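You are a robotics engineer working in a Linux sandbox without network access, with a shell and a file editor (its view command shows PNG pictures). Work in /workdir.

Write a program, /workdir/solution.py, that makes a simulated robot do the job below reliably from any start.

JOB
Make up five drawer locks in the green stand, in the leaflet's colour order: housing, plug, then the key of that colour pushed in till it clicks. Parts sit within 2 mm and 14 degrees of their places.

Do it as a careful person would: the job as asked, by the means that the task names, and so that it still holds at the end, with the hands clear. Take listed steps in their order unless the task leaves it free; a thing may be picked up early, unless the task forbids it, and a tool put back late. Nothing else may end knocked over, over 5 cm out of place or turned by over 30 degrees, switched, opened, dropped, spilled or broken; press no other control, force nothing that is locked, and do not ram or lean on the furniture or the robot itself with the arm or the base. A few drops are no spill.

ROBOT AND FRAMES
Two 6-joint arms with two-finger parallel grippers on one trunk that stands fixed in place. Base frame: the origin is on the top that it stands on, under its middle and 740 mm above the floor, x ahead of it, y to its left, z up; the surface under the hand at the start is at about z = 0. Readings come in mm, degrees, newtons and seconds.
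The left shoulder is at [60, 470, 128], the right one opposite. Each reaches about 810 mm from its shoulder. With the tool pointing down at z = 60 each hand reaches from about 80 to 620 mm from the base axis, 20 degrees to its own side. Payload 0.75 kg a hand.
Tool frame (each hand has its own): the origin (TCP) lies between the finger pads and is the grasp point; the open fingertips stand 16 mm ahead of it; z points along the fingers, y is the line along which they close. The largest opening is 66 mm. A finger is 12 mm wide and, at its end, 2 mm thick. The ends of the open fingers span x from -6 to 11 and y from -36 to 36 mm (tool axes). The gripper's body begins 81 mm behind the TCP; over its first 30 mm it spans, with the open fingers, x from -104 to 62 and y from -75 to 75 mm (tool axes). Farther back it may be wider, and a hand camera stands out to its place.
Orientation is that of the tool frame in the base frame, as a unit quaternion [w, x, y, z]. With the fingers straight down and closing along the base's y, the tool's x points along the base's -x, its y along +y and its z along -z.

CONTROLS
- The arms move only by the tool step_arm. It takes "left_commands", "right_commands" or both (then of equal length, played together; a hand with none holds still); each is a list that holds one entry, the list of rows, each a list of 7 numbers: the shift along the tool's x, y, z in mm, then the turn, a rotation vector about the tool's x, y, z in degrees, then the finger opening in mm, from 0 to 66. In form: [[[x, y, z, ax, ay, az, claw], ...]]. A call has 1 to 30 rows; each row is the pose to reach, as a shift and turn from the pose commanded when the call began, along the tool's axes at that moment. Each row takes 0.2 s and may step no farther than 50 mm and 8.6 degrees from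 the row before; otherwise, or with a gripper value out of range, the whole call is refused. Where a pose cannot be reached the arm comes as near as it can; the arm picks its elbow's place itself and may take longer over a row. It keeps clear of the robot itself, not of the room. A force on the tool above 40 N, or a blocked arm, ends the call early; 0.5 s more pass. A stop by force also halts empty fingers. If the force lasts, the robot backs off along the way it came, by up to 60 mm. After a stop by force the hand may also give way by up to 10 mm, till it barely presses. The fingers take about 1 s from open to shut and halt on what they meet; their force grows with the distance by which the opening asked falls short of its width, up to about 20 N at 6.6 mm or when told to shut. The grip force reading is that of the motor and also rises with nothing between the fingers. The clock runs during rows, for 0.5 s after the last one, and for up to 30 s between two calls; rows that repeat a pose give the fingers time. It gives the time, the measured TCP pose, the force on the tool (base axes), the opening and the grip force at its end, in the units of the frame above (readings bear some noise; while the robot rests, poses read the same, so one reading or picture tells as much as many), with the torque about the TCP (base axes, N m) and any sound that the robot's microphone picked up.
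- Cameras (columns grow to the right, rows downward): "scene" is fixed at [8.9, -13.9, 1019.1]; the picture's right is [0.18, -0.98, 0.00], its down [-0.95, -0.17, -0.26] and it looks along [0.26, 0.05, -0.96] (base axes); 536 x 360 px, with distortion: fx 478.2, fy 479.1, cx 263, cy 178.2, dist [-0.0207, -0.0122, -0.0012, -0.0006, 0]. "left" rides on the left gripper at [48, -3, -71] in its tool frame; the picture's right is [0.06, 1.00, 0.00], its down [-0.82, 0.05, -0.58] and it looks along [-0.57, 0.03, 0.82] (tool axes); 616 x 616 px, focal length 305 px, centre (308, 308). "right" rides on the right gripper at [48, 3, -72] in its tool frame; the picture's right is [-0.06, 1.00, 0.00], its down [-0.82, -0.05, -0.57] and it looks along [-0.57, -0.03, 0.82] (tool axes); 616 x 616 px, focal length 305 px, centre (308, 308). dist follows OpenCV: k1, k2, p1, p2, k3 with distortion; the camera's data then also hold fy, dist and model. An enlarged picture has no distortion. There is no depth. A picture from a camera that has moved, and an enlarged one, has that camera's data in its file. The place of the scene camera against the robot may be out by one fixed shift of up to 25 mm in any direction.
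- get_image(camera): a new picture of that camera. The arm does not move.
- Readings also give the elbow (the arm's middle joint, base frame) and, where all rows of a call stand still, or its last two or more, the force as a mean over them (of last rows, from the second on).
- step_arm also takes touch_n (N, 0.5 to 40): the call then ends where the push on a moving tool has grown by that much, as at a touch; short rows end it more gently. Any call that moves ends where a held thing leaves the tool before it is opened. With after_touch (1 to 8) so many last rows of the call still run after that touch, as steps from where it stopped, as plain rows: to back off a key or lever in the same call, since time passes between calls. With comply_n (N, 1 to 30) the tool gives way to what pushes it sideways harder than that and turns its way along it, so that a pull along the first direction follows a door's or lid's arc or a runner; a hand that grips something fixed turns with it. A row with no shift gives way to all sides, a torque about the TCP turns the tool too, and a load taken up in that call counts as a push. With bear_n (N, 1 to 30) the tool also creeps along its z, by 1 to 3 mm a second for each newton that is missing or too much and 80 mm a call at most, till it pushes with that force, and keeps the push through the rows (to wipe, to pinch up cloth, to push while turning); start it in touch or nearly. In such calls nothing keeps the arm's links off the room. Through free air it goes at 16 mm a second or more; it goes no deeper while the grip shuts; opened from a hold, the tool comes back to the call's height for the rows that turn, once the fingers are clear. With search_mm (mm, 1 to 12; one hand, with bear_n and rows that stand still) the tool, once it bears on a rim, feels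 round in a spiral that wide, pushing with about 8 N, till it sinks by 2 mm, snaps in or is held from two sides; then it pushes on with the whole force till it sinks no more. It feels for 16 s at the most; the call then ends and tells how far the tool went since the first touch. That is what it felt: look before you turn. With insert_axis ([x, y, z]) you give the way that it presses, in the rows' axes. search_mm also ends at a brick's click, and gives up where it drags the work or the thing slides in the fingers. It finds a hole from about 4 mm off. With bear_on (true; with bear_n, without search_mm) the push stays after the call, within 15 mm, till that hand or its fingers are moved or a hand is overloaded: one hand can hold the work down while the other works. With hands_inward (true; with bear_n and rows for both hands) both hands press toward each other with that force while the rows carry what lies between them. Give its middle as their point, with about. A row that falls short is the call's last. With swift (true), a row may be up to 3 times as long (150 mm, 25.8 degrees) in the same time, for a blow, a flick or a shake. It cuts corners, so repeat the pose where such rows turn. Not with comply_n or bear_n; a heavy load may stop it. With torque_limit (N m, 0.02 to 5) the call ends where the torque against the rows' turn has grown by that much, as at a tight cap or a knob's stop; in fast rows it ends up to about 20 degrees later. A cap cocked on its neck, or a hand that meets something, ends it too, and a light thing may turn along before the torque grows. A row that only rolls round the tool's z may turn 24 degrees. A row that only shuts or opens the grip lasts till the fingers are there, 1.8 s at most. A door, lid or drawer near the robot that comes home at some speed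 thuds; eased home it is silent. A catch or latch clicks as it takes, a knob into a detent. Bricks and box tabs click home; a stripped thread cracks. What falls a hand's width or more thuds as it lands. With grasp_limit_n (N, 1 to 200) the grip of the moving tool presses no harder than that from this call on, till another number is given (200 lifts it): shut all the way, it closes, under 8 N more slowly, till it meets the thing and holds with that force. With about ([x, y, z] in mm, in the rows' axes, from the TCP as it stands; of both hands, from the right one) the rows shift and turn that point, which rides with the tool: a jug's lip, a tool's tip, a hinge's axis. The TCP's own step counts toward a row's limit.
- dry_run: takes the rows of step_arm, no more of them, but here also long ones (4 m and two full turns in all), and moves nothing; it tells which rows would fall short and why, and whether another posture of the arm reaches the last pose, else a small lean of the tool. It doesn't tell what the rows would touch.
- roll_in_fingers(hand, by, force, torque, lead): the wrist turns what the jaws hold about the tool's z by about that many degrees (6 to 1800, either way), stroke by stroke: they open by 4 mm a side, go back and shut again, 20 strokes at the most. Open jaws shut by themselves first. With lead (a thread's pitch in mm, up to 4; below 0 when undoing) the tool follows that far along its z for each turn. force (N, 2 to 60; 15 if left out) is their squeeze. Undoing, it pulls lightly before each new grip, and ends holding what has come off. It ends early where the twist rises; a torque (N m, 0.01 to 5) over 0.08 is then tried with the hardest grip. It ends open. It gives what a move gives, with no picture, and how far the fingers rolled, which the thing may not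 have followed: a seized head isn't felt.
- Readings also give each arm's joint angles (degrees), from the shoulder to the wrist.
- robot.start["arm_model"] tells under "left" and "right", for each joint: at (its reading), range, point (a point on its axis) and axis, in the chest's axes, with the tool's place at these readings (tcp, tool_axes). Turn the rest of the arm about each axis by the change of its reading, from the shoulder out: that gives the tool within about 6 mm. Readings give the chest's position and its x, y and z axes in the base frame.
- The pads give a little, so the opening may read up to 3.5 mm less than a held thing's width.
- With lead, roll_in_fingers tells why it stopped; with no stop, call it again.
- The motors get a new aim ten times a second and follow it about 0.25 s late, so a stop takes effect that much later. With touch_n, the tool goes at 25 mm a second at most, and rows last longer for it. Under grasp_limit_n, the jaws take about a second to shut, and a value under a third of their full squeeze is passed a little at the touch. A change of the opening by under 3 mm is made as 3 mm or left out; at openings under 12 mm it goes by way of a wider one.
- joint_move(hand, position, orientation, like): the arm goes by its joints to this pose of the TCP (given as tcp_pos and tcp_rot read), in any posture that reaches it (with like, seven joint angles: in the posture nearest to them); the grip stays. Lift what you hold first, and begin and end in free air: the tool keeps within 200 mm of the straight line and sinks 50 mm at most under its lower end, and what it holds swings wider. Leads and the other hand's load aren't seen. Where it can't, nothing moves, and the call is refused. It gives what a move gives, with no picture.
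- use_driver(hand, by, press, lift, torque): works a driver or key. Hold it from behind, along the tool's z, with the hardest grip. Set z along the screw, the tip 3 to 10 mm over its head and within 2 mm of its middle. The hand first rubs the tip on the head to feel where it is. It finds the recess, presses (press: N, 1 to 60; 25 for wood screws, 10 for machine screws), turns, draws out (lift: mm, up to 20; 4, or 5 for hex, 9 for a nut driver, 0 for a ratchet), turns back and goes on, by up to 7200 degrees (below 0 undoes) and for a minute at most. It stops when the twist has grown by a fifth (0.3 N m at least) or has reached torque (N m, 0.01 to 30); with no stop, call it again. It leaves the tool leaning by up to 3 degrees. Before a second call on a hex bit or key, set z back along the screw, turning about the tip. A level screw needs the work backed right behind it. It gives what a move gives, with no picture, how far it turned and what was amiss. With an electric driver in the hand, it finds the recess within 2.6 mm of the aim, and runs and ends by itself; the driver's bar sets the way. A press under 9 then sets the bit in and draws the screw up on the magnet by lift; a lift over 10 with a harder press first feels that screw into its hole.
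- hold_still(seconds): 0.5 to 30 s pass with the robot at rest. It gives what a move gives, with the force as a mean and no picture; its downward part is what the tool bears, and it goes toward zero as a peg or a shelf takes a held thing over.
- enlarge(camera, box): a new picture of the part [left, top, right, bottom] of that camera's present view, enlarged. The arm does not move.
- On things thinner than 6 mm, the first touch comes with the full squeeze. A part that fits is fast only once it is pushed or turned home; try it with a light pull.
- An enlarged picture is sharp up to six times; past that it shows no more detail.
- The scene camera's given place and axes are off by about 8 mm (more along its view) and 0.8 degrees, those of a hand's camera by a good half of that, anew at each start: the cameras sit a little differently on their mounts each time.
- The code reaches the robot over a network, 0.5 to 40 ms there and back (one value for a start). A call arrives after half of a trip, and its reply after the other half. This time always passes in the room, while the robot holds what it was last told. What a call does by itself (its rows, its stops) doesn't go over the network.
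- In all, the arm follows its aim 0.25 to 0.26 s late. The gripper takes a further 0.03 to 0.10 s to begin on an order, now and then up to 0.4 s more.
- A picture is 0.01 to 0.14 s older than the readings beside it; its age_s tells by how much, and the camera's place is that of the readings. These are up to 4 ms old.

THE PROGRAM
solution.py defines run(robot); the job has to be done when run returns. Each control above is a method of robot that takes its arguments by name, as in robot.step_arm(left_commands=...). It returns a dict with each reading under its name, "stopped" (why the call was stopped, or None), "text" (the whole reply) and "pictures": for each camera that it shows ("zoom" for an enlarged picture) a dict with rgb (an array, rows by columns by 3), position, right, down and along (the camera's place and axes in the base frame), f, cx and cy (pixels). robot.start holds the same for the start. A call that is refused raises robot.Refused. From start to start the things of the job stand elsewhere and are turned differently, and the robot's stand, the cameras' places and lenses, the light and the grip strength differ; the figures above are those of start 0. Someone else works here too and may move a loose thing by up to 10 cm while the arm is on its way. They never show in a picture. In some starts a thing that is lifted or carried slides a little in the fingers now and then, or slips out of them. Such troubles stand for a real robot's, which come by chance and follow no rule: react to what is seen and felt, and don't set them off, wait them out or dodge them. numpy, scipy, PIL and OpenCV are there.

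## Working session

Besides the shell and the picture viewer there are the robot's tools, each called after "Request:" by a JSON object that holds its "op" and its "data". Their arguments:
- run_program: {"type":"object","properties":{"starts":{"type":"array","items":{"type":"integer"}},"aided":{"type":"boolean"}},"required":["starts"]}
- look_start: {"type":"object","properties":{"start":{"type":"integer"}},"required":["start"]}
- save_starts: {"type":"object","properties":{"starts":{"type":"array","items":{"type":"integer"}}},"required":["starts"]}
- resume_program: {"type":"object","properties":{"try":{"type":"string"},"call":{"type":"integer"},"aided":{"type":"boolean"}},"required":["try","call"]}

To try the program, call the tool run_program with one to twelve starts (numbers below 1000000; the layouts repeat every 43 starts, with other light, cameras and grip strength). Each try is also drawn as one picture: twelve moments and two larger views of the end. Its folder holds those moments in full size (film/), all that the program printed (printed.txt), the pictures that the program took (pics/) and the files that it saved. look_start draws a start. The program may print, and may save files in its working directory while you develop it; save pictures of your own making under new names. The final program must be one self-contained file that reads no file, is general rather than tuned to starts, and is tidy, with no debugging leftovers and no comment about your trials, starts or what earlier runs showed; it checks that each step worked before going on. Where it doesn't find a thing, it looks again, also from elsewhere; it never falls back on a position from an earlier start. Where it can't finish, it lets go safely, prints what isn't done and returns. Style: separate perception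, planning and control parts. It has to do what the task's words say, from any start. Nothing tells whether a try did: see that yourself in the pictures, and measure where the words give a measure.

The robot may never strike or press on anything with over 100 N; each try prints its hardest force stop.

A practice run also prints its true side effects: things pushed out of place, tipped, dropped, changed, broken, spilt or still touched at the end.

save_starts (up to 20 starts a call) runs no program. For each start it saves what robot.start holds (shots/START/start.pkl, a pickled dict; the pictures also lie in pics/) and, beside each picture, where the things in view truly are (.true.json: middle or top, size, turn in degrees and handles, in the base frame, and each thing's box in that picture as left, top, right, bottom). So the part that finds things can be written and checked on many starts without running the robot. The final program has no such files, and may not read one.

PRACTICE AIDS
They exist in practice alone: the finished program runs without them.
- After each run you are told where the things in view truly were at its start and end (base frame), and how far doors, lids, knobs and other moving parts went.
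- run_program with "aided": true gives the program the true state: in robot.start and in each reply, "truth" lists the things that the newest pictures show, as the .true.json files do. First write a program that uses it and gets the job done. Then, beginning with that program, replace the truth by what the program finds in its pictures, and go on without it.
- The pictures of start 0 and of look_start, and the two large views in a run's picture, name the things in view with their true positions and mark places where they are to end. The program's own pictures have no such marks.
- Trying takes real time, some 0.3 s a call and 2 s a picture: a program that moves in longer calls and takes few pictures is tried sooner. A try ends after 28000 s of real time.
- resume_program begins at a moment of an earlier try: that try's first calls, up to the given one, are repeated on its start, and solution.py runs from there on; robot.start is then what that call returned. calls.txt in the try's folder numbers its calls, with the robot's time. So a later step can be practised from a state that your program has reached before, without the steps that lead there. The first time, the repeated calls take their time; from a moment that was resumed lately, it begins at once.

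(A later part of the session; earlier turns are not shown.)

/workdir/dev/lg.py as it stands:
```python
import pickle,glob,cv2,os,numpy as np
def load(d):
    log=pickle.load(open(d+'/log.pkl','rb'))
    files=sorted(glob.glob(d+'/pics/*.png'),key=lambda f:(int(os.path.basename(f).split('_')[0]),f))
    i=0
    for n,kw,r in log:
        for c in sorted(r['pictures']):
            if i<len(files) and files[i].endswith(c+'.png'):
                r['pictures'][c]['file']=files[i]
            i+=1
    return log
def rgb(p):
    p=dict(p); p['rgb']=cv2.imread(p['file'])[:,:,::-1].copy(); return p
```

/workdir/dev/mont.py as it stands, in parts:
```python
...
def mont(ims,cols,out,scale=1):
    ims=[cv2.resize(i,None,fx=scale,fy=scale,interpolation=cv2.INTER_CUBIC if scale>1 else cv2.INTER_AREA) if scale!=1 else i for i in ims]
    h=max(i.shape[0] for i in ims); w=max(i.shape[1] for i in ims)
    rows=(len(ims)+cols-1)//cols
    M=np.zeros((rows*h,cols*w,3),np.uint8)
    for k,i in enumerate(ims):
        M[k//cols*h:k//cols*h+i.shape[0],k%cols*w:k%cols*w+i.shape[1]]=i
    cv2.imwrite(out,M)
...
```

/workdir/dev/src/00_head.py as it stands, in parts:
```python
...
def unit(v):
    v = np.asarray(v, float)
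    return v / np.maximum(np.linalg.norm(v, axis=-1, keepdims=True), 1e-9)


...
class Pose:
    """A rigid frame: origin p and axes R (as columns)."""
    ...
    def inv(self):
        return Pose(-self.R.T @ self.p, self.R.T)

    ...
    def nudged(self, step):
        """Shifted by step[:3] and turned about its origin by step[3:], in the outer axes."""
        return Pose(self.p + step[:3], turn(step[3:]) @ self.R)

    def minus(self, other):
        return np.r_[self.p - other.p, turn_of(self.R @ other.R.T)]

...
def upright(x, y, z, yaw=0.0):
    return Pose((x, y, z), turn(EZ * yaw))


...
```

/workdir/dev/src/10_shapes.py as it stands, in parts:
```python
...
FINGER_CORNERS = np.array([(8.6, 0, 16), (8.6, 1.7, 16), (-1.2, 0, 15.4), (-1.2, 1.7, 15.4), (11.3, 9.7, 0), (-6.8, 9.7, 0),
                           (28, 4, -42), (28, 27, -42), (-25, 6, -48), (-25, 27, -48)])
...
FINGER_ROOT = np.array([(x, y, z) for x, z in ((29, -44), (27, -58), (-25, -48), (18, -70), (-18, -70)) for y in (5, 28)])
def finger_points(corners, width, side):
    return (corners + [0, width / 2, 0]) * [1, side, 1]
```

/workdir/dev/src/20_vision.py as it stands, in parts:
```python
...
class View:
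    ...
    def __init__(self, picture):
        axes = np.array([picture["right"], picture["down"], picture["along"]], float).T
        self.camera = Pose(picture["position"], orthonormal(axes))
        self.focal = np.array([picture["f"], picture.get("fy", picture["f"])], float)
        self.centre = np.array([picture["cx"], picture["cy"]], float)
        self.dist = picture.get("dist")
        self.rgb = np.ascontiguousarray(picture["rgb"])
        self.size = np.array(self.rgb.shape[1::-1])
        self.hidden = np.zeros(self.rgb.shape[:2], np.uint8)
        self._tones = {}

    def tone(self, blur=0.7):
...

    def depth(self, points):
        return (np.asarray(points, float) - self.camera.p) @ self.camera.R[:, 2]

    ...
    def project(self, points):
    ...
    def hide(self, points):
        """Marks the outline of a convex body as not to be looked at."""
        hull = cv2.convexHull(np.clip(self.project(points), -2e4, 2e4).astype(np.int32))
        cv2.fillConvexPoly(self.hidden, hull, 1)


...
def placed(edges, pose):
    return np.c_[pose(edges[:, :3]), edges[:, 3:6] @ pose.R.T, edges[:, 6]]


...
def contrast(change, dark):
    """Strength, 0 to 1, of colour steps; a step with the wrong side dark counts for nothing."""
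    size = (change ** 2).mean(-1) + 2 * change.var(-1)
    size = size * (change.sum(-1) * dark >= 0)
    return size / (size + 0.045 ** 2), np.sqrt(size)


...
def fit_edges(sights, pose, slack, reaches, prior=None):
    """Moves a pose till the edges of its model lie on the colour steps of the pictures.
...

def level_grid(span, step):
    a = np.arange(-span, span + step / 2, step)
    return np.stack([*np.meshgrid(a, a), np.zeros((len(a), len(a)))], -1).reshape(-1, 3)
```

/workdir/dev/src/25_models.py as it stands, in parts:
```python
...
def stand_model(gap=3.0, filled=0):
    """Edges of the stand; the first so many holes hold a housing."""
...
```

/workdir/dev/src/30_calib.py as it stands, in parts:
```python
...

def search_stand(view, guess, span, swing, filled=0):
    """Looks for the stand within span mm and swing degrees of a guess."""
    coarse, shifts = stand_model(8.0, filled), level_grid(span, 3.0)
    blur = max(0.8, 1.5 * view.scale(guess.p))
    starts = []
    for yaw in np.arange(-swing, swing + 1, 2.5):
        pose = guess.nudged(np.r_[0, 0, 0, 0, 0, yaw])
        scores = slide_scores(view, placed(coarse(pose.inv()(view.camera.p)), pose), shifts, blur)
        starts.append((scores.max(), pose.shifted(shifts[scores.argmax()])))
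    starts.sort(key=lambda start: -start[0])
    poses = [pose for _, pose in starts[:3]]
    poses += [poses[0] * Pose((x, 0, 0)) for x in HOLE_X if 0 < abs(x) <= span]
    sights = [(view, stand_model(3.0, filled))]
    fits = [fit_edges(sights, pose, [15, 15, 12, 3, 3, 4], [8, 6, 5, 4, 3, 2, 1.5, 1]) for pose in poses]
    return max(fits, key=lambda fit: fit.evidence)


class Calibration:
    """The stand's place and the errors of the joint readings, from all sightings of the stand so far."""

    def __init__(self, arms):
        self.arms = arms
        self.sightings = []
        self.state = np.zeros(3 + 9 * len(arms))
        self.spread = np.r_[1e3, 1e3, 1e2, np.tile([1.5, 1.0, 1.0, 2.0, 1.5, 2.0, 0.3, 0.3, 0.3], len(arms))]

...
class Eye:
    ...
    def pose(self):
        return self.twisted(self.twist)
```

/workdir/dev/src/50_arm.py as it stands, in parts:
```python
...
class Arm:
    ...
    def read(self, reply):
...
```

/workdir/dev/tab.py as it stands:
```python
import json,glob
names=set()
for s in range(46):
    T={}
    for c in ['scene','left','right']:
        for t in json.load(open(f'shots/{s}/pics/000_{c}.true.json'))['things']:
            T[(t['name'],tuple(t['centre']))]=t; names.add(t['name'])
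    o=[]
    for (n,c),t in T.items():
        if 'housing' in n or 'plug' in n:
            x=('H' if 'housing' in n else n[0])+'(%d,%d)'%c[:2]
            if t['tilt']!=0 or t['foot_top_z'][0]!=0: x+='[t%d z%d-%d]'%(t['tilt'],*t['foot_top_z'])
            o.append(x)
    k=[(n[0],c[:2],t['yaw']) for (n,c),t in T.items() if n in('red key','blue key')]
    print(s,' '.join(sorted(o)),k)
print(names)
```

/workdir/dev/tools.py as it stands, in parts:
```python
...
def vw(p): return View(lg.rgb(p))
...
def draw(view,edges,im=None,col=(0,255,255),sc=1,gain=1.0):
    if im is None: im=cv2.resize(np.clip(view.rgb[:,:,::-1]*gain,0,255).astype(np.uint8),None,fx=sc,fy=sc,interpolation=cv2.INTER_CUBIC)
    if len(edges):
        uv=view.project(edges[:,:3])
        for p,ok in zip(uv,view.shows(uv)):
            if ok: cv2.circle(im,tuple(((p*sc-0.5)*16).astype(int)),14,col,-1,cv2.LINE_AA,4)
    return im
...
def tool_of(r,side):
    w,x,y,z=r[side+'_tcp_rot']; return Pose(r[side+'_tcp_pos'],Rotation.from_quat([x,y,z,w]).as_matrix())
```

View /workdir/start0/pics/000_scene.png

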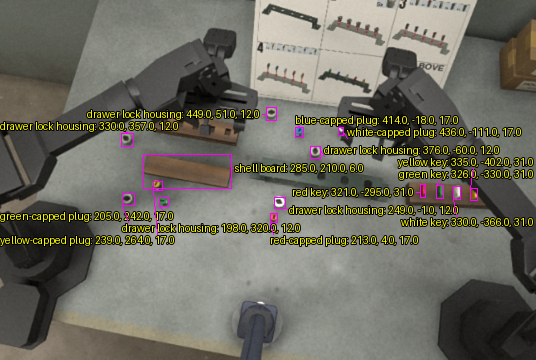

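```bash
cd /workdir && cat dev/t6.py dev/mont.py; python3 dev/t6.py runs/011_start6; ls runs/011_start6 runs/011_start6/pics | head -30; python3 dev/tab.py | head -30
```

```text
from tools import *
log=lg.load(sys.argv[1]); ims=[]
for n,kw,r in log:
    if 'cal' in kw: print(kw['cal'])
    if n=='get_image' and len(ims)<8: ims.append(cv2.imread(list(r['pictures'].values())[0]['file']))
mont(ims,4,'view/m1.png',0.6)
import sys,cv2,numpy as np
def mont(ims,cols,out,scale=1):
    ims=[cv2.resize(i,None,fx=scale,fy=scale,interpolation=cv2.INTER_CUBIC if scale>1 else cv2.INTER_AREA) if scale!=1 else i for i in ims]
    h=max(i.shape[0] for i in ims); w=max(i.shape[1] for i in ims)
    rows=(len(ims)+cols-1)//cols
    M=np.zeros((rows*h,cols*w,3),np.uint8)
    for k,i in enumerate(ims):
        M[k//cols*h:k//cols*h+i.shape[0],k%cols*w:k%cols*w+i.shape[1]]=i
    cv2.imwrite(out,M)
if __name__=='__main__':
    mont([cv2.imread(f) for f in sys.argv[4:]],int(sys.argv[2]),sys.argv[1],float(sys.argv[3]))
('left', 0.7354976677727848, 458, array([ 1.92,  0.05, -0.02,  0.03, -0.28,  0.09]))
('left', 0.7356432205131656, 225, array([ 1.57, -0.53, -0.49, -0.3 ,  0.51,  0.19]))
('left', 0.8135196176591883, 359, array([ 1.84,  0.56, -1.19, -0.3 , -0.53,  0.15]))
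('left', 0.7157929956326545, 266, array([-0.06, -0.45,  1.18,  0.15,  0.31,  0.01]))
('left', 0.7243616387166845, 215, array([ 0.49, -0.16, -0.93,  0.34, -0.53,  0.12]))
('left', 0.7349342244067014, 435, array([-0.16,  0.43, -0.35, -0.08, -0.19, -0.03]))
('left', 0.7873813942678141, 283, array([ 0.17,  0.19, -0.13,  0.04, -1.12, -0.02]))
('right', 0.3396433355703258, 459, array([ 10.02,  13.25, -10.67,  -0.07,  -0.67,   0.11]))
('right', 0.4851876370989115, 257, array([  9.5 , -15.06,   4.09,  -4.5 ,  -9.73,  -1.56]))
('right', 0.3998263002946273, 411, array([-3.45, 18.25, -9.3 ,  2.67, -3.62,  0.68]))
('right', 0.6136976603261115, 303, array([  3.61,  20.15, -20.73,  -8.8 ,  -2.91,  -0.52]))
('right', 0.29123049330024914, 225, array([  5.23, -12.28,  13.67,   3.83, -15.66,  -1.02]))
('right', 0.3372635265575349, 410, array([-2.65, -4.1 ,  1.94, -2.91, -9.71, -0.19]))
('right', 0.5178419507688501, 274, array([  5.96,   8.95, -13.96,  -6.42,  -3.89,  -1.35]))
runs/011_start6:
calls.txt
film
film.png
log.pkl
pics
printed.txt
solution.py

runs/011_start6/pics:
000_left.json
000_left.png
000_right.json
000_right.png
000_scene.json
000_scene.png
005_zoom.json
005_zoom.png
007_left.json
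007_left.png
008_left.json
008_left.png
011_left.json
011_left.png
013_left.json
013_left.png
016_left.json
016_left.png
018_left.json
018_left.png
0 H(198,320) H(249,-1) H(330,357) H(376,-60) H(449,51) b(414,-18) g(205,242) r(213,4) w(436,-111) y(239,264) [('b', (339.0, -437.0), -83.0), ('r', (321.0, -295.0), -83.0)]
1 H(166,370) H(181,200) H(214,333) H(396,352) H(433,393) b(406,447) g(257,207) r(219,186) w(405,36) y(212,145) [('b', (129.0, -334.0), -125.0), ('r', (211.0, -215.0), -125.0)]
2 H(208,74) H(212,-7) H(223,310) H(248,240)[t0 z12-36] H(437,-10) b(415,39) g(186,123) p(385,210) r(371,11) w(473,210) y(290,115)[t87 z-2-15] [('r', (203.0, -187.0), -67.0)]
3 H(140,120) H(356,-36) H(429,353) H(448,133) H(448,48) b(227,290) g(252,66) p(385,210) r(283,-90) w(479,252) y(322,297) [('r', (309.0, -349.0), -125.0)]
4 H(149,54) H(172,132) H(203,206)[t0 z12-36] H(335,337) H(347,112) b(112,57) g(121,358) r(116,-10) w(189,410)[t90 z0-15] y(365,3) [('b', (183.0, -318.0), -72.0), ('r', (137.0, -181.0), -72.0)]
5 H(107,350) H(130,146)[t85 z-6-27] H(178,217) H(293,412) H(305,158) b(64,292) g(88,212) r(267,-82) w(67,32) y(250,28) [('b', (303.0, -367.0), -76.0), ('r', (267.0, -228.0), -76.0)]
6 H(141,222) H(248,343)[t85 z-6-27] H(282,472) H(303,0) H(312,-61) b(206,163)[t1 z6-39] g(250,423) r(206,443) w(132,352)[t87 z-4-17] y(278,183) [('b', (259.0, -344.0), -92.0), ('r', (263.0, -200.0), -92.0)]
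7 H(262,134) H(326,201)[t82 z-3-23] H(444,275) H(459,203) H(459,48) b(406,96) g(209,72) p(385,310) r(248,-44) w(424,431) y(241,440) [('b', (194.0, -373.0), -113.0), ('r', (250.0, -241.0), -113.0)]
8 H(210,123) H(276,-92) H(392,-4) H(446,38) H(454,334) b(265,-37)[t90 z0-15] g(361,51) p(385,210) r(225,-5) w(259,23) y(246,372) [('b', (313.0, -442.0), -75.0), ('r', (277.0, -303.0), -75.0)]
9 H(115,125) H(233,276) H(312,9) H(313,-55) H(339,75) b(255,66) g(129,18) r(361,-127) w(100,52) y(333,331) [('b', (256.0, -324.0), -106.0), ('r', (295.0, -185.0), -106.0)]
10 H(233,470) H(244,105) H(273,486) H(363,190) H(440,355) b(389,243) g(431,44) p(385,360) r(343,21) w(224,309) y(306,390)[t0 z12-45] [('b', (245.0, -301.0), -76.0), ('r', (210.0, -161.0), -76.0)]
11 H(183,249) H(223,177)[t0 z12-36] H(227,24) H(279,205) H(361,-27) b(251,389) g(390,320) p(335,260) r(428,353) w(161,73) y(137,35) [('b', (314.0, -434.0), -73.0), ('r', (272.0, -296.0), -73.0)]
12 H(216,59) H(224,357) H(268,10) H(399,372) H(449,182) b(449,252) g(328,341) r(459,-39) w(336,226) y(462,314) [('b', (367.0, -413.0), -104.0), ('r', (403.0, -273.0), -104.0)]
13 H(160,164) H(169,-37) H(220,183)[t0 z12-36] H(262,363) H(334,55) b(185,380) g(296,418) p(335,260) r(159,233) w(232,-61) y(405,172) [('r', (249.0, -309.0), -52.0)]
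14 H(212,45) H(227,355) H(333,162) H(452,108) b(402,-27) g(396,357) r(215,308) w(418,323) y(198,251) [('b', (398.0, -321.0), -106.0), ('r', (439.0, -183.0), -106.0)]
15 H(136,85) H(144,345) H(175,17) H(307,3) H(343,143) b(292,56) g(101,208)[t0 z12-45] r(340,-51) w(370,204) y(250,268) [('b', (319.0, -441.0), -74.0), ('r', (279.0, -302.0), -74.0)]
16 H(243,368) H(256,225) H(270,479) H(281,69) H(313,495) b(448,178) g(186,90) r(448,315) w(190,186) y(458,103) [('b', (239.0, -274.0), -116.0), ('r', (303.0, -145.0), -116.0)]
17 H(113,83) H(182,-10) H(217,96)[t85 z-6-27] H(304,58) H(343,320) b(186,211)[t0 z12-45] g(230,330) r(89,6) w(229,139)[t0 z12-45] y(111,332)[t87 z-4-17] [('b', (59.0, -316.0), -123.0), ('r', (138.0, -195.0), -123.0)]
18 H(202,82) H(223,232)[t0 z12-36] H(441,8) H(443,-57) H(449,285) b(250,311)[t0 z12-45] g(321,303) p(385,210) r(349,-69) w(275,381) y(368,-24) [('b', (349.0, -357.0), -106.0), ('r', (390.0, -218.0), -106.0)]
19 H(193,310) H(275,64)[t82 z-3-23] H(363,376) H(442,228) H(445,289) b(443,112) g(279,96) p(385,210) r(354,45) w(355,93) y(447,-55) [('b', (241.0, -335.0), -69.0), ('r', (190.0, -200.0), -69.0)]
20 H(148,38) H(279,452) H(315,188) H(341,1) H(402,106) b(362,197) g(140,335) p(335,360) r(410,353) w(304,243) y(181,139) [('b', (272.0, -239.0), -119.0), ('r', (341.0, -112.0), -119.0)]
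21 H(186,96) H(234,-136) H(237,-62) H(279,91) H(402,370) b(275,369) g(249,326) p(385,210) r(365,-61) w(198,165) y(282,205)[t0 z12-45] [('r', (272.0, -322.0), -54.0)]
22 H(137,169) H(187,278) H(224,432) H(287,209) H(382,144) b(162,334) g(404,-7) p(335,310) r(390,227) w(284,452) y(293,107) [('b', (254.0, -370.0), -99.0), ('r', (278.0, -228.0), -99.0)]
23 H(212,-106) H(229,72) H(274,79)[t82 z-3-23] H(371,-18) H(451,20) b(220,278) g(380,61) r(289,342) w(351,351) y(437,180) [('b', (386.0, -356.0), -107.0), ('r', (429.0, -219.0), -107.0)]
24 H(195,32) H(233,134) H(262,-7) H(308,327)[t85 z-6-27] H(420,-128) b(427,103) g(269,-133) p(371,263) r(442,-35) w(319,100) y(401,315) [('b', (379.0, -354.0), -94.0), ('r', (388.0, -210.0), -94.0)]
25 H(171,90)[t0 z12-36] H(278,-36) H(391,25) H(394,372) H(458,-52) b(351,363) g(292,330) p(385,210) r(434,226) w(221,353) y(173,-4)[t90 z0-15] [('b', (350.0, -426.0), -87.0), ('r', (344.0, -282.0), -87.0)]
26 H(241,332) H(252,22) H(358,2) H(374,-73) H(95,236)[t85 z-7-27] b(471,321) g(269,-15) p(385,210) r(324,91) w(422,-3) y(437,343) [('b', (219.0, -461.0), -79.0), ('r', (191.0, -319.0), -79.0)]
27 H(175,-18) H(178,241) H(218,-95) H(219,428) H(409,353) b(141,167) g(209,130) r(176,304) w(389,300) y(250,112)[t0 z6-39] [('b', (237.0, -389.0), -77.0), ('r', (203.0, -249.0), -77.0)]
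28 H(198,225) H(267,340) H(450,178) H(453,133) H(475,239) b(305,358) g(265,-12) r(239,44) w(439,-32) y(194,263) [('b', (183.0, -357.0), -116.0), ('r', (245.0, -227.0), -116.0)]
29 H(212,178) H(265,65) H(309,82) H(451,57) H(479,245) b(327,360) g(206,-4) p(385,210) r(462,122) w(216,111) y(369,26) [('b', (256.0, -425.0), -125.0), ('r', (340.0, -308.0), -125.0)]Exception ignored on flushing sys.stdout:
BrokenPipeError: [Errno 32] Broken pipe
```

```bash
cd /workdir && cat > dev/t7.py <<'E'
from tools import *
log=lg.load(sys.argv[1]); ims=[]
for n,kw,r in log:
    if n=='get_image' and kw['camera']=='right' and len(ims)<4: ims.append(cv2.imread(list(r['pictures'].values())[0]['file']))
mont(ims,2,'view/m1.png',0.8)
E
python3 dev/t7.py runs/011_start6
```

```text
(no output)
```

View /workdir/view/m1.png

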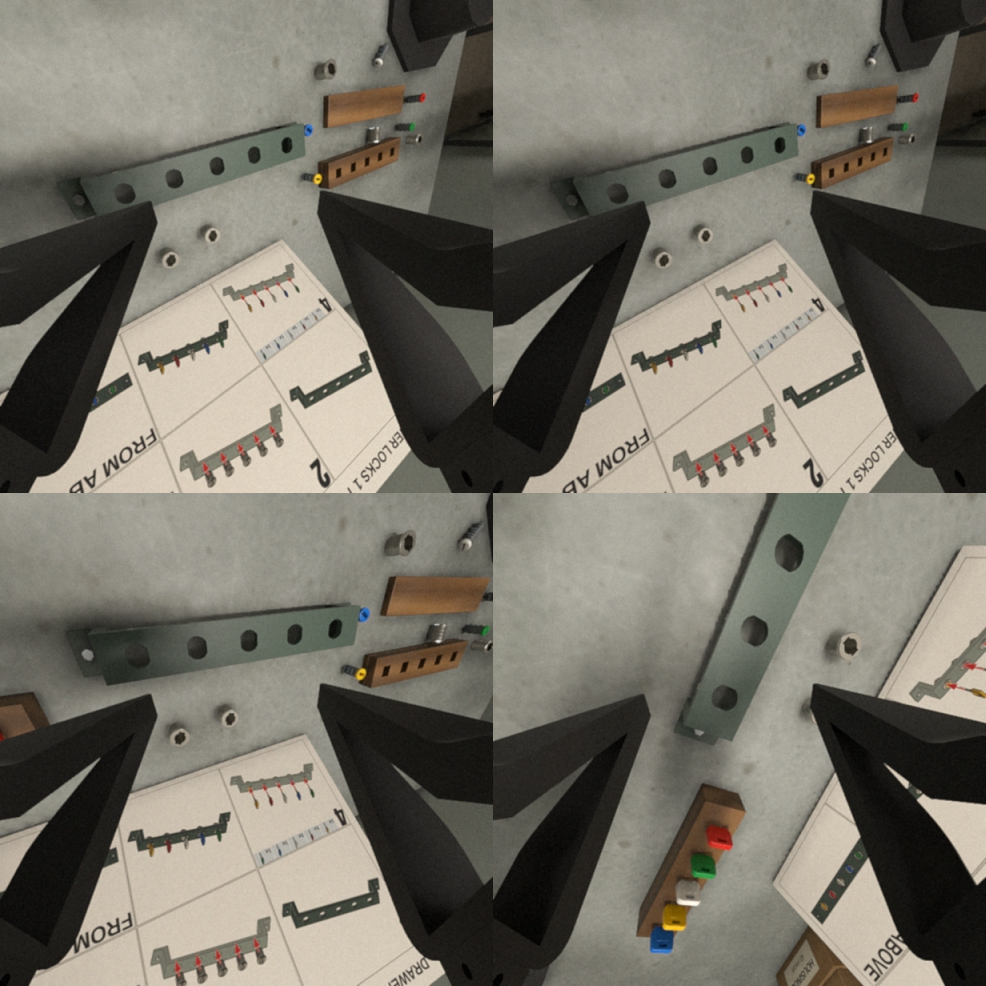

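```bash
cd /workdir && cat > dev/t7.py <<'E'
from tools import *
import time
log=lg.load(sys.argv[1]); ims=[]
k=0
for n,kw,r in log:
    if n=='get_image' and kw['camera']=='right':
        v=vw(r['pictures']['right']); T=tool_of(r,'right')
        for side in (1, -1):
            for corners in (FINGER_CORNERS, FINGER_ROOT):
                v.hide(T(finger_points(corners, 66, side)))
        t=time.time(); f=search_stand(v,upright(215,18,44,-90),100,10)
        print(f.score,f.count,f.pose.minus(upright(215,18,44,-90)),time.time()-t)
        ims.append(draw(v,placed(stand_model()(f.pose.inv()(v.camera.p)),f.pose)))
        k+=1
        if k==6: break
mont(ims,3,'view/m1.png',0.7)
E
python3 dev/t7.py runs/011_start6
```

```text
Traceback (most recent call last):
  File "/workdir/dev/t7.py", line 7, in <module>
    v=vw(r['pictures']['right']); T=tool_of(r,'right')
                                    ~~~~~~~^^^^^^^^^^^
  File "/workdir/dev/tools.py", line 51, in tool_of
    w,x,y,z=r[side+'_tcp_rot']; return Pose(r[side+'_tcp_pos'],Rotation.from_quat([x,y,z,w]).as_matrix())
            ~^^^^^^^^^^^^^^^^^
KeyError: 'right_tcp_rot'
```

View /workdir/view/m1.png

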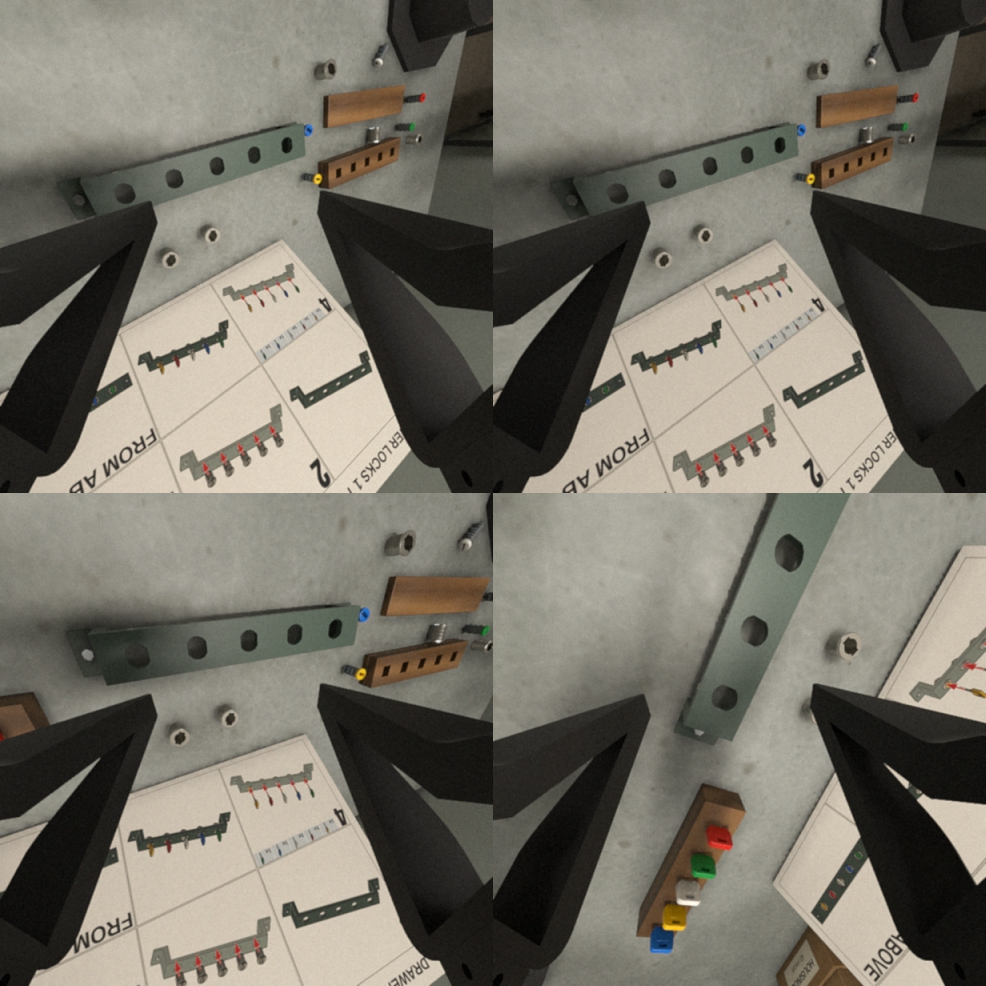

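```bash
cd /workdir && python3 - <<'E'
s=open('dev/t7.py').read()
s=s.replace("    if n=='get_image' and","    if 'right_tcp_rot' in r: T=tool_of(r,'right')\n    if n=='get_image' and").replace("; T=tool_of(r,'right')\n        for","\n        for")
open('dev/t7.py','w').write(s)
E
python3 dev/t7.py runs/011_start6
```

```text
0.374189794541747 430 [ 17.75 -23.74  -2.16  -3.14  -9.14   4.12] 2.066317081451416
0.4112760480860325 437 [ 19.01 -23.47  -0.06  -4.08   8.21   3.49] 1.8380262851715088
0.4350756450314544 458 [ 20.58 -27.08   4.07  -4.85   8.75   3.29] 1.5527679920196533
0.6817209182770921 275 [ 15.77  -3.89 -14.1   -5.69  -8.72   4.39] 1.83048415184021
0.4055387873810305 373 [  9.63 182.74   2.33  -0.18   5.54   0.74] 1.8295793533325195
0.31400795131060705 255 [ 14.88 -20.71   1.46   5.66  -1.77   2.66] 1.6508152484893799
```

View /workdir/view/m1.png

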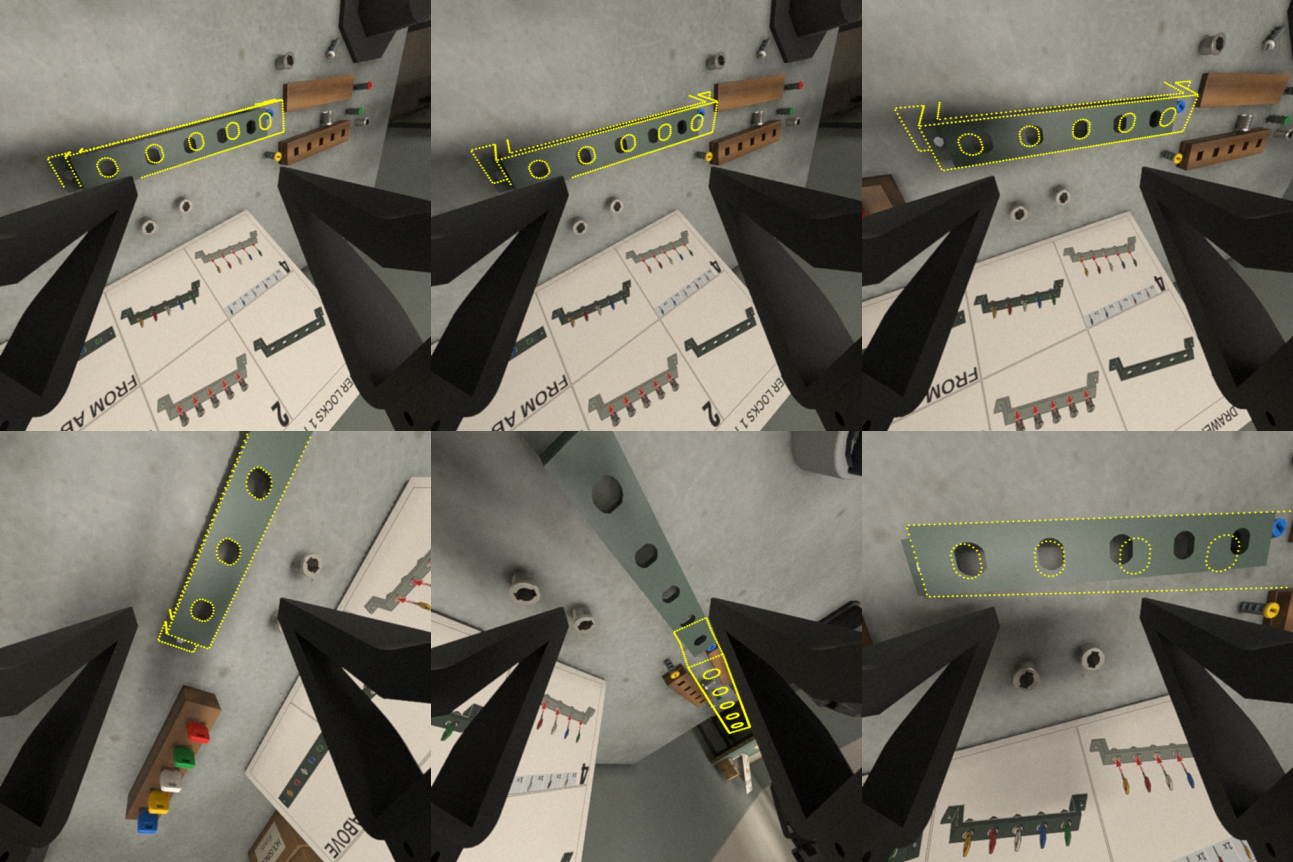

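```bash
cd /workdir && python3 - <<'E'
s=open('dev/src/20_vision.py').read()
s=s.replace('''        self._tones = {}
''','''        self._tones, self._fields = {}, {}
''')
s=s.replace('''    def depth(self, points):''','''    def field(self, spread):
        """For each pixel and each of eight directions, how near (on the scale of spread pixels) such an edge lies."""
        spread = max(1, round(spread))
        if spread not in self._fields:
            shrink = max(1, spread // 3)
            tone = self.tone(max(0.8, 0.5 * shrink))[shrink // 2::shrink, shrink // 2::shrink]
            gx, gy = (cv2.Sobel(tone, cv2.CV_32F, *axis) / 4 for axis in ((1, 0), (0, 1)))
            sizes = np.stack([contrast(gx * np.cos(a) + gy * np.sin(a), 0)[1] for a in np.arange(8) * np.pi / 8], -1)
            best = sizes.max(-1, keepdims=True) + 1e-6
            sizes = (0.5 * best ** 2 / (best ** 2 + 0.06 ** 2) + 0.5 * best / (best + 0.2)) * (sizes / best) ** 8
            disc = cv2.getStructuringElement(cv2.MORPH_ELLIPSE, (2 * round(0.6 * spread / shrink - 0.3) + 1,) * 2)
            near = cv2.GaussianBlur(cv2.dilate(sizes.astype(np.float32), disc), (0, 0), 0.5 * spread / shrink)
            near -= 0.6 * near.mean(-1, keepdims=True) + 0.08
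            near[self.hidden[shrink // 2::shrink, shrink // 2::shrink] > 0] = 0
            self._fields[spread] = np.pad(near, ((1, 1), (1, 1), (0, 0))), shrink
        return self._fields[spread]

    def depth(self, points):''')
s=s.replace('''def level_grid(''','''def match(view, edges, p, R, spread):
    """How well a model's edges meet those of the picture, for many poses given as origins p and axes R."""
    field, shrink = view.field(spread)
    local = np.float32(view.camera.R.T @ R)
    origin = np.float32((p - view.camera.p) @ view.camera.R)
    scores = []
    for k in range(0, len(p), 1500):
        at = local[k:k + 1500] @ np.float32(edges[:, :3].T) + origin[k:k + 1500, :, None]
        along = local[k:k + 1500] @ np.float32(edges[:, 3:6].T)
        depth = np.maximum(at[:, 2], 1)
        x, y = at[:, 0] / depth, at[:, 1] / depth
        way = np.rint(np.arctan2(along[:, 0] - x * along[:, 2], y * along[:, 2] - along[:, 1]) * (8 / np.pi)).astype(int) % 8
        u, v = (np.clip((c * np.float32(f) + np.float32(centre)) / shrink + 1, 0, limit - 1).astype(int)
                for c, f, centre, limit in zip((x, y), view.focal, view.centre, field.shape[1::-1]))
        scores.append(field[v, u, way].mean(1))
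    return np.concatenate(scores)


def hunt(view, edges, p, R, slack, spreads, count=4, crowd=1500):
    """The few best poses of a model, bred from many rough ones with ever smaller changes.

    slack is the first change across the line of sight and along it in mm, and of tilt and turn in degrees;
    spreads are the ever smaller distances in mm over which an edge counts as met.
    """
    random = np.random.default_rng(0)
    scale = view.scale(np.median(p, 0))
    probe = edges[::max(1, len(edges) // 6), :3]
    for round_, spread in enumerate(spreads):
        order = np.argsort(-match(view, edges, p, R, spread * scale))[:crowd]
        p, R = p[order], R[order]
        marks = view.project(probe @ R.transpose(0, 2, 1) + p[:, None])
        free, kept = np.ones(len(p), bool), []
        last = round_ == len(spreads) - 1
        while free.any() and len(kept) < (count if last else count + 40 // (1 + round_)):
            kept.append(free.argmax())
            free &= np.abs(marks - marks[kept[-1]]).max((1, 2)) > 1.5 * spread * scale
        if last:
            return [Pose(p[k], R[k]) for k in kept]
        parents = np.resize(kept, crowd)
        step = random.normal(size=(crowd, 7)) * np.array(slack)[[0, 0, 0, 1, 2, 2, 3]] * spread / spreads[0]
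        step *= random.uniform(0.2, 1, (crowd, 1)) * (np.arange(crowd) >= len(kept))[:, None]
        p = p[parents] + step[:, :3] * [1, 1, 0] + step[:, 3:4] * unit(p[parents] - view.camera.p)
        R = Rotation.from_rotvec(step[:, 4:], degrees=True).as_matrix() @ R[parents]


def spread_out(poses, shifts):
    """Origins and axes of each pose under each shift."""
    return (np.concatenate([pose.p + shifts for pose in poses]),
            np.concatenate([np.broadcast_to(pose.R, (len(shifts), 3, 3)) for pose in poses]))


def level_grid(''')
open('dev/src/20_vision.py','w').write(s)
s=open('dev/src/30_calib.py').read()
a=s.index('def search_stand'); b=s.index('class Calibration')
s=s[:a]+'''def search_stand(view, guess, span):
    """Looks for the empty stand within span mm of a guess, with a camera whose own pose is still rough."""
    sight = unit(guess.p - view.camera.p)
    rough = [guess.nudged(np.r_[farther * sight, 0, 0, yaw]) for farther in (-22, 0, 22) for yaw in (-8, -4, 0, 4, 8)]
    edges = stand_model(7.0)(guess.inv()(view.camera.p))
    poses = hunt(view, edges, *spread_out(rough, level_grid(span, 6.0)), [5, 14, 6, 2.5], [6, 6, 5, 4, 4, 3, 2], crowd=3000)
    fits = [fit_edges([(view, stand_model())], pose, [15, 15, 15, 4, 4, 4], [5, 4, 3, 2, 1.5, 1]) for pose in poses]
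    return max(fits, key=lambda fit: fit.evidence)


'''+s[b:]
open('dev/src/30_calib.py','w').write(s)
E
cat > dev/t7.py <<'E'
from tools import *
import time
ST=pickle.load(open('dev/stands.pkl','rb')) if 0 else None
ims=[]
for d,c in (('runs/011_start6',(215,18)),('runs/011_start17',(215,-82))):
  log=lg.load(d); k={'left':0,'right':0}; T={}
  for n,kw,r in log:
    for s in k:
        if s+'_tcp_rot' in r: T[s]=tool_of(r,s)
    if n=='get_image' and k[kw['camera']]<7:
        s=kw['camera']; k[s]+=1
        v=vw(r['pictures'][s])
        for side in (1, -1):
            for corners in (FINGER_CORNERS, FINGER_ROOT):
                v.hide(T[s](finger_points(corners, 66, side)))
        v.hidden=cv2.dilate(v.hidden,np.ones((9,9),np.uint8))
        t=time.time(); f=search_stand(v,upright(240,0,44,-90),130)
        print(s,'%.2f'%f.score,f.count,f.pose.minus(upright(*c,44,-90)),'%.1f'%(time.time()-t))
        if f.score<0.6: ims.append(draw(v,placed(stand_model()(f.pose.inv()(v.camera.p)),f.pose)))
if ims: mont(ims,3,'view/m1.png',0.7)
E
python3 dev/t7.py
```

```text
left 0.81 457 [ 8.6  -0.99 -1.52  0.37 -0.4   1.88] 1.7
left 0.80 457 [ 8.59 -0.99 -1.54  0.38 -0.4   1.88] 1.6
left 0.76 458 [ 8.36 -0.74 -1.32  0.24 -1.64  1.77] 1.5
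left 0.73 458 [10.3  -0.65 -0.97  0.18 -1.83  1.82] 1.7
left 0.28 333 [  3.11 150.73  17.59   9.94 -14.69   1.11] 0.9
left 0.82 365 [ 5.6  -2.53 -3.23  0.65 -1.09  1.64] 1.5
left 0.72 266 [ 8.01  0.13 -5.54  0.98 -1.28  1.71] 1.0
right 0.72 420 [ 27.49 -25.01 -26.22  -7.52 -13.96   3.48] 2.1
right 0.72 420 [ 27.51 -25.01 -26.31  -7.55 -14.32   3.54] 1.7
right 0.69 458 [ 28.41 -20.82 -21.19  -7.1   -8.41   3.18] 1.4
right 0.68 275 [ 15.79  -3.88 -14.15  -5.71  -8.89   4.38] 1.1
right 0.76 329 [ 12.04 -21.16 -33.81  -7.77  -6.1    5.51] 1.3
right 0.74 339 [ 11.37 -20.92 -28.95  -8.26  -7.01   4.76] 0.8
right 0.77 274 [ 24.62  -0.94  -0.26  -4.78 -10.25   3.17] 0.9
left 0.71 472 [ -4.32 -11.14  12.75  -2.63   0.65   0.33] 1.6
left 0.72 472 [ -4.32 -11.16  12.8   -2.63   0.68   0.33] 1.6
left 0.68 458 [ -7.14 -10.65  11.01  -2.25   0.24   0.17] 1.6
left 0.66 458 [ -7.69 -10.53  10.13  -2.23   0.54   0.14] 1.6
left 0.30 339 [ -3.89 141.45   2.73  -1.26  -7.75   0.16] 1.3
left 0.77 344 [-5.63 -6.05  9.06 -2.02  1.07  0.58] 1.3
left 0.71 269 [-4.18 -8.71  8.57 -2.23  1.24  0.57] 1.0
right 0.72 458 [-11.39   4.62  13.49   2.76   0.8   -1.04] 2.0
right 0.73 457 [-11.56   4.7   13.25   2.68  -3.56  -1.17] 1.9
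right 0.70 458 [-12.1    4.82  13.22   2.74   1.15  -0.99] 1.7
right 0.76 224 [-15.45   7.42  11.51   2.38   2.43  -1.39] 0.9
right 0.74 365 [ 4.24  4.   14.04  3.09  1.39 -1.81] 1.8
right 0.69 271 [-3.38  4.26 15.37  2.68  1.87 -1.79] 1.2
right 0.50 173 [-12.61   1.8   -0.03   1.71 -10.91  -1.7 ] 0.5
```

```bash
cd /workdir
cat > dev/t8.py <<'E'
from tools import *
def parts(d):
    log=lg.load(d); out=[]
    for i,(n,kw,r) in enumerate(log):
        if n=='note' and kw.get('kind')=='part':
            v=vw(log[i-1][2]['pictures']['zoom']); v.camera=Pose(*kw['cam']); out.append((v,kw))
    return out
if __name__=='__main__':
    P=parts('runs/011_start17')+parts('runs/011_start6')
    for k,(v,kw) in enumerate(P): print(k,kw['truth']['name'],kw['truth']['centre'],kw['truth'].get('yaw'),round(v.scale(np.array(kw['truth']['centre'])),1))
    print(P[0][1]['truth'])
    H=[cv2.putText(v.rgb[:,:,::-1].copy(),str(k),(10,50),0,1.5,(0,255,255),2) for k,(v,kw) in enumerate(P) if 'housing' in kw['truth']['name']]
    G=[cv2.putText(v.rgb[:,:,::-1].copy(),str(k),(10,50),0,1.5,(0,255,255),2) for k,(v,kw) in enumerate(P) if 'housing' not in kw['truth']['name']]
    mont(H,6,'view/m1.png',0.42); mont(G,6,'view/m2.png',0.42)
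E
python3 dev/t8.py
```

```text
0 drawer lock housing [343.0, 320.0, 12.0] 107.0 11.2
1 drawer lock housing [343.0, 320.0, 12.0] 107.0 10.8
2 green-capped plug [230.0, 330.0, 17.0] 73.0 11.2
3 green-capped plug [230.0, 330.0, 17.0] 73.0 11.1
4 drawer lock housing [113.0, 83.0, 12.0] 146.0 11.4
5 drawer lock housing [113.0, 83.0, 12.0] 146.0 11.3
6 blue-capped plug [186.0, 211.0, 29.0] 45.0 11.2
7 blue-capped plug [186.0, 211.0, 29.0] 45.0 11.3
8 drawer lock housing [217.0, 96.0, 10.0] 0.0 11.2
9 drawer lock housing [217.0, 96.0, 10.0] 0.0 11.0
10 white-capped plug [229.0, 139.0, 29.0] 157.0 11.4
11 white-capped plug [229.0, 139.0, 29.0] 157.0 11.4
12 drawer lock housing [304.0, 58.0, 12.0] -121.0 11.4
13 drawer lock housing [304.0, 58.0, 12.0] -121.0 11.1
14 red-capped plug [89.0, 6.0, 17.0] 121.0 11.3
15 red-capped plug [89.0, 6.0, 17.0] 121.0 11.3
16 drawer lock housing [182.0, -10.0, 12.0] -99.0 11.3
17 drawer lock housing [182.0, -10.0, 12.0] -99.0 11.1
18 yellow-capped plug [111.0, 332.0, 7.0] -163.0 11.3
19 yellow-capped plug [111.0, 332.0, 7.0] -163.0 10.7
20 drawer lock housing [141.0, 222.0, 12.0] 135.0 11.3
21 drawer lock housing [141.0, 222.0, 12.0] 135.0 10.6
22 green-capped plug [250.0, 423.0, 17.0] -89.0 11.3
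23 green-capped plug [250.0, 423.0, 17.0] -89.0 10.9
24 drawer lock housing [282.0, 472.0, 12.0] -39.0 11.3
25 drawer lock housing [282.0, 472.0, 12.0] -39.0 10.6
26 blue-capped plug [206.0, 163.0, 23.0] -42.0 11.3
27 blue-capped plug [206.0, 163.0, 23.0] -42.0 11.4
28 drawer lock housing [248.0, 343.0, 10.0] -91.0 11.3
29 drawer lock housing [248.0, 343.0, 10.0] -91.0 10.8
30 white-capped plug [132.0, 352.0, 7.0] -126.0 11.3
31 white-capped plug [132.0, 352.0, 7.0] -126.0 10.5
32 drawer lock housing [303.0, 0.0, 12.0] 73.0 11.2
33 drawer lock housing [303.0, 0.0, 12.0] 73.0 10.8
34 red-capped plug [206.0, 443.0, 17.0] -173.0 11.2
35 red-capped plug [206.0, 443.0, 17.0] -173.0 11.4
36 yellow-capped plug [278.0, 183.0, 17.0] -19.0 11.2
37 yellow-capped plug [278.0, 183.0, 17.0] -19.0 11.0
{'name': 'drawer lock housing', 'centre': [343.0, 320.0, 12.0], 'size': [23.0, 23.0, 24.0], 'yaw': 107.0, 'tilt': 0, 'foot_top_z': [0.0, 24.0]}
```

View /workdir/view/m1.png

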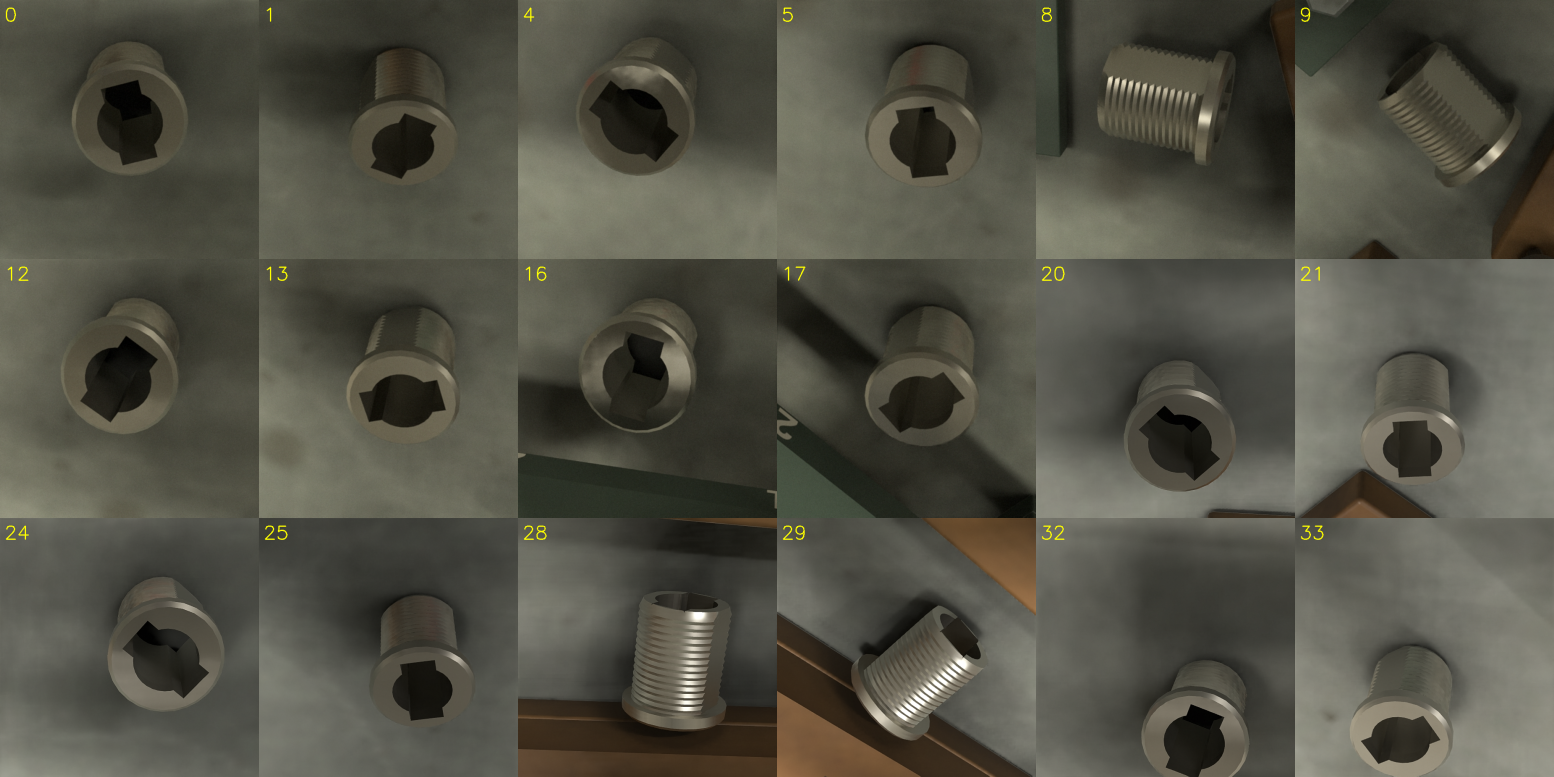

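View /workdir/view/m2.png

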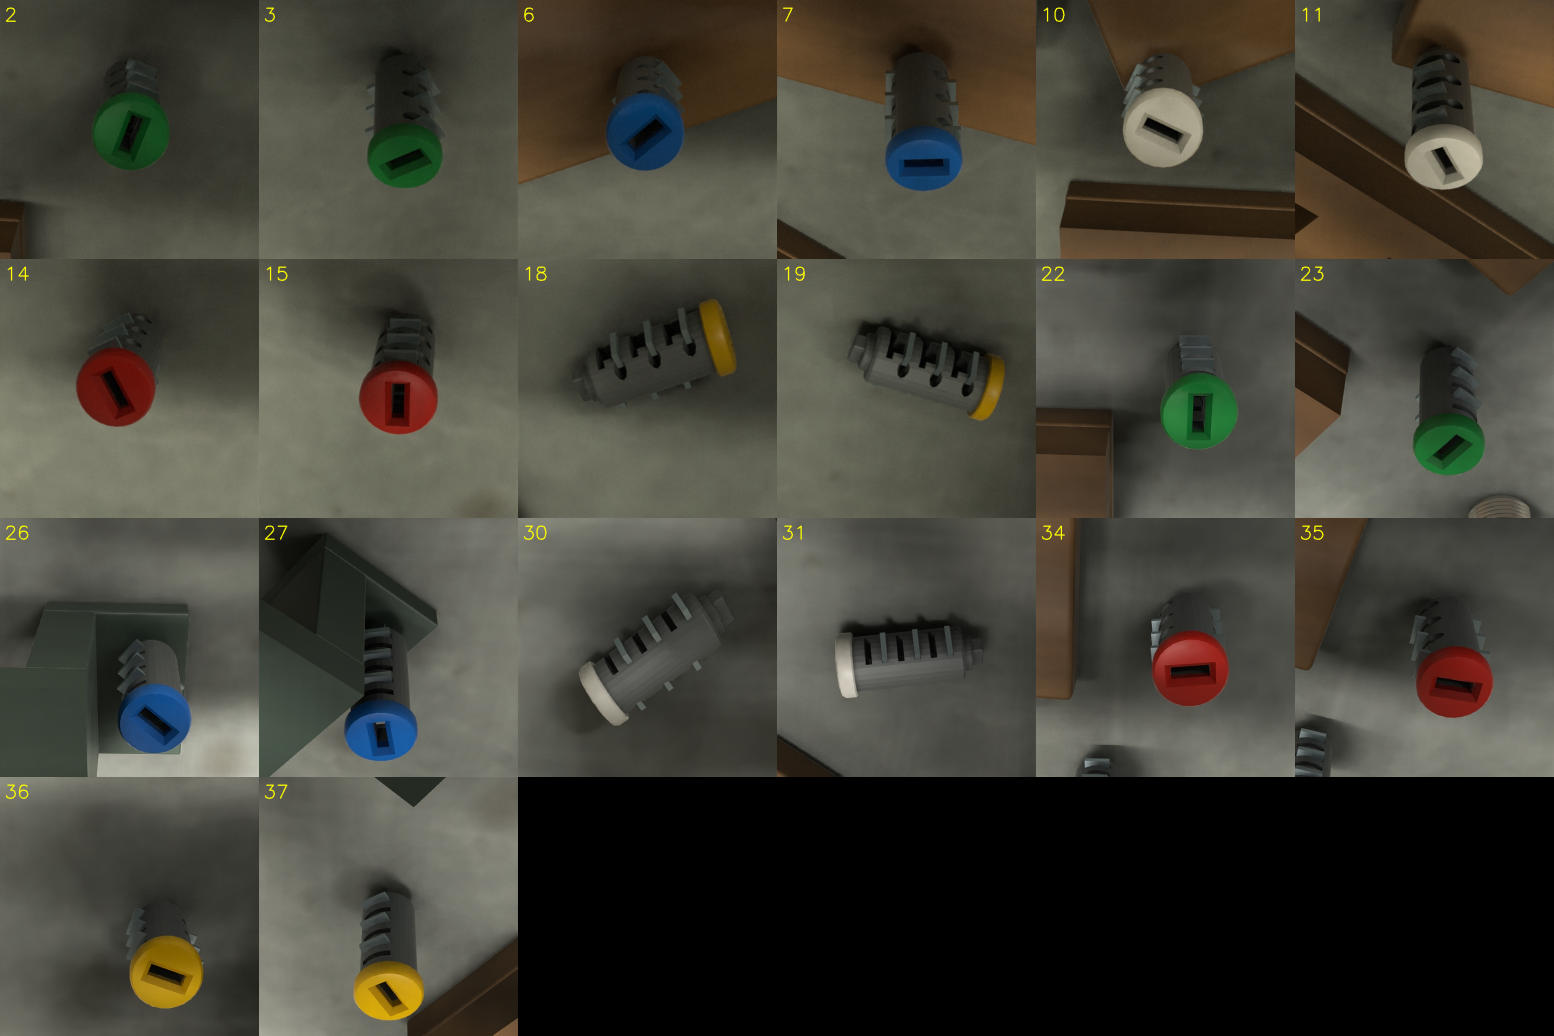

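```bash
cd /workdir && cat > dev/t9.py <<'E'
from t8 import *
P=parts('runs/011_start17')+parts('runs/011_start6')
ims=[np.clip(255*(P[k][0].rgb[:,:,::-1]/255*1.5)**0.75,0,255).astype(np.uint8) for k in (0,8,28,19,30,22)]
mont(ims,3,'view/m1.png',0.85)
E
cd dev && cd .. && PYTHONPATH=dev python3 dev/t9.py
```

```text
Traceback (most recent call last):
  File "/workdir/dev/t9.py", line 1, in <module>
    from t8 import *
  File "/workdir/dev/t8.py", line 1, in <module>
    from tools import *
  File "/workdir/dev/tools.py", line 2, in <module>
    import lg
  File "/workdir/dev/lg.py", line 1, in <module>
    import pickle,glob,cv2,os,numpy as np
ModuleNotFoundError: No module named 'cv2'
```

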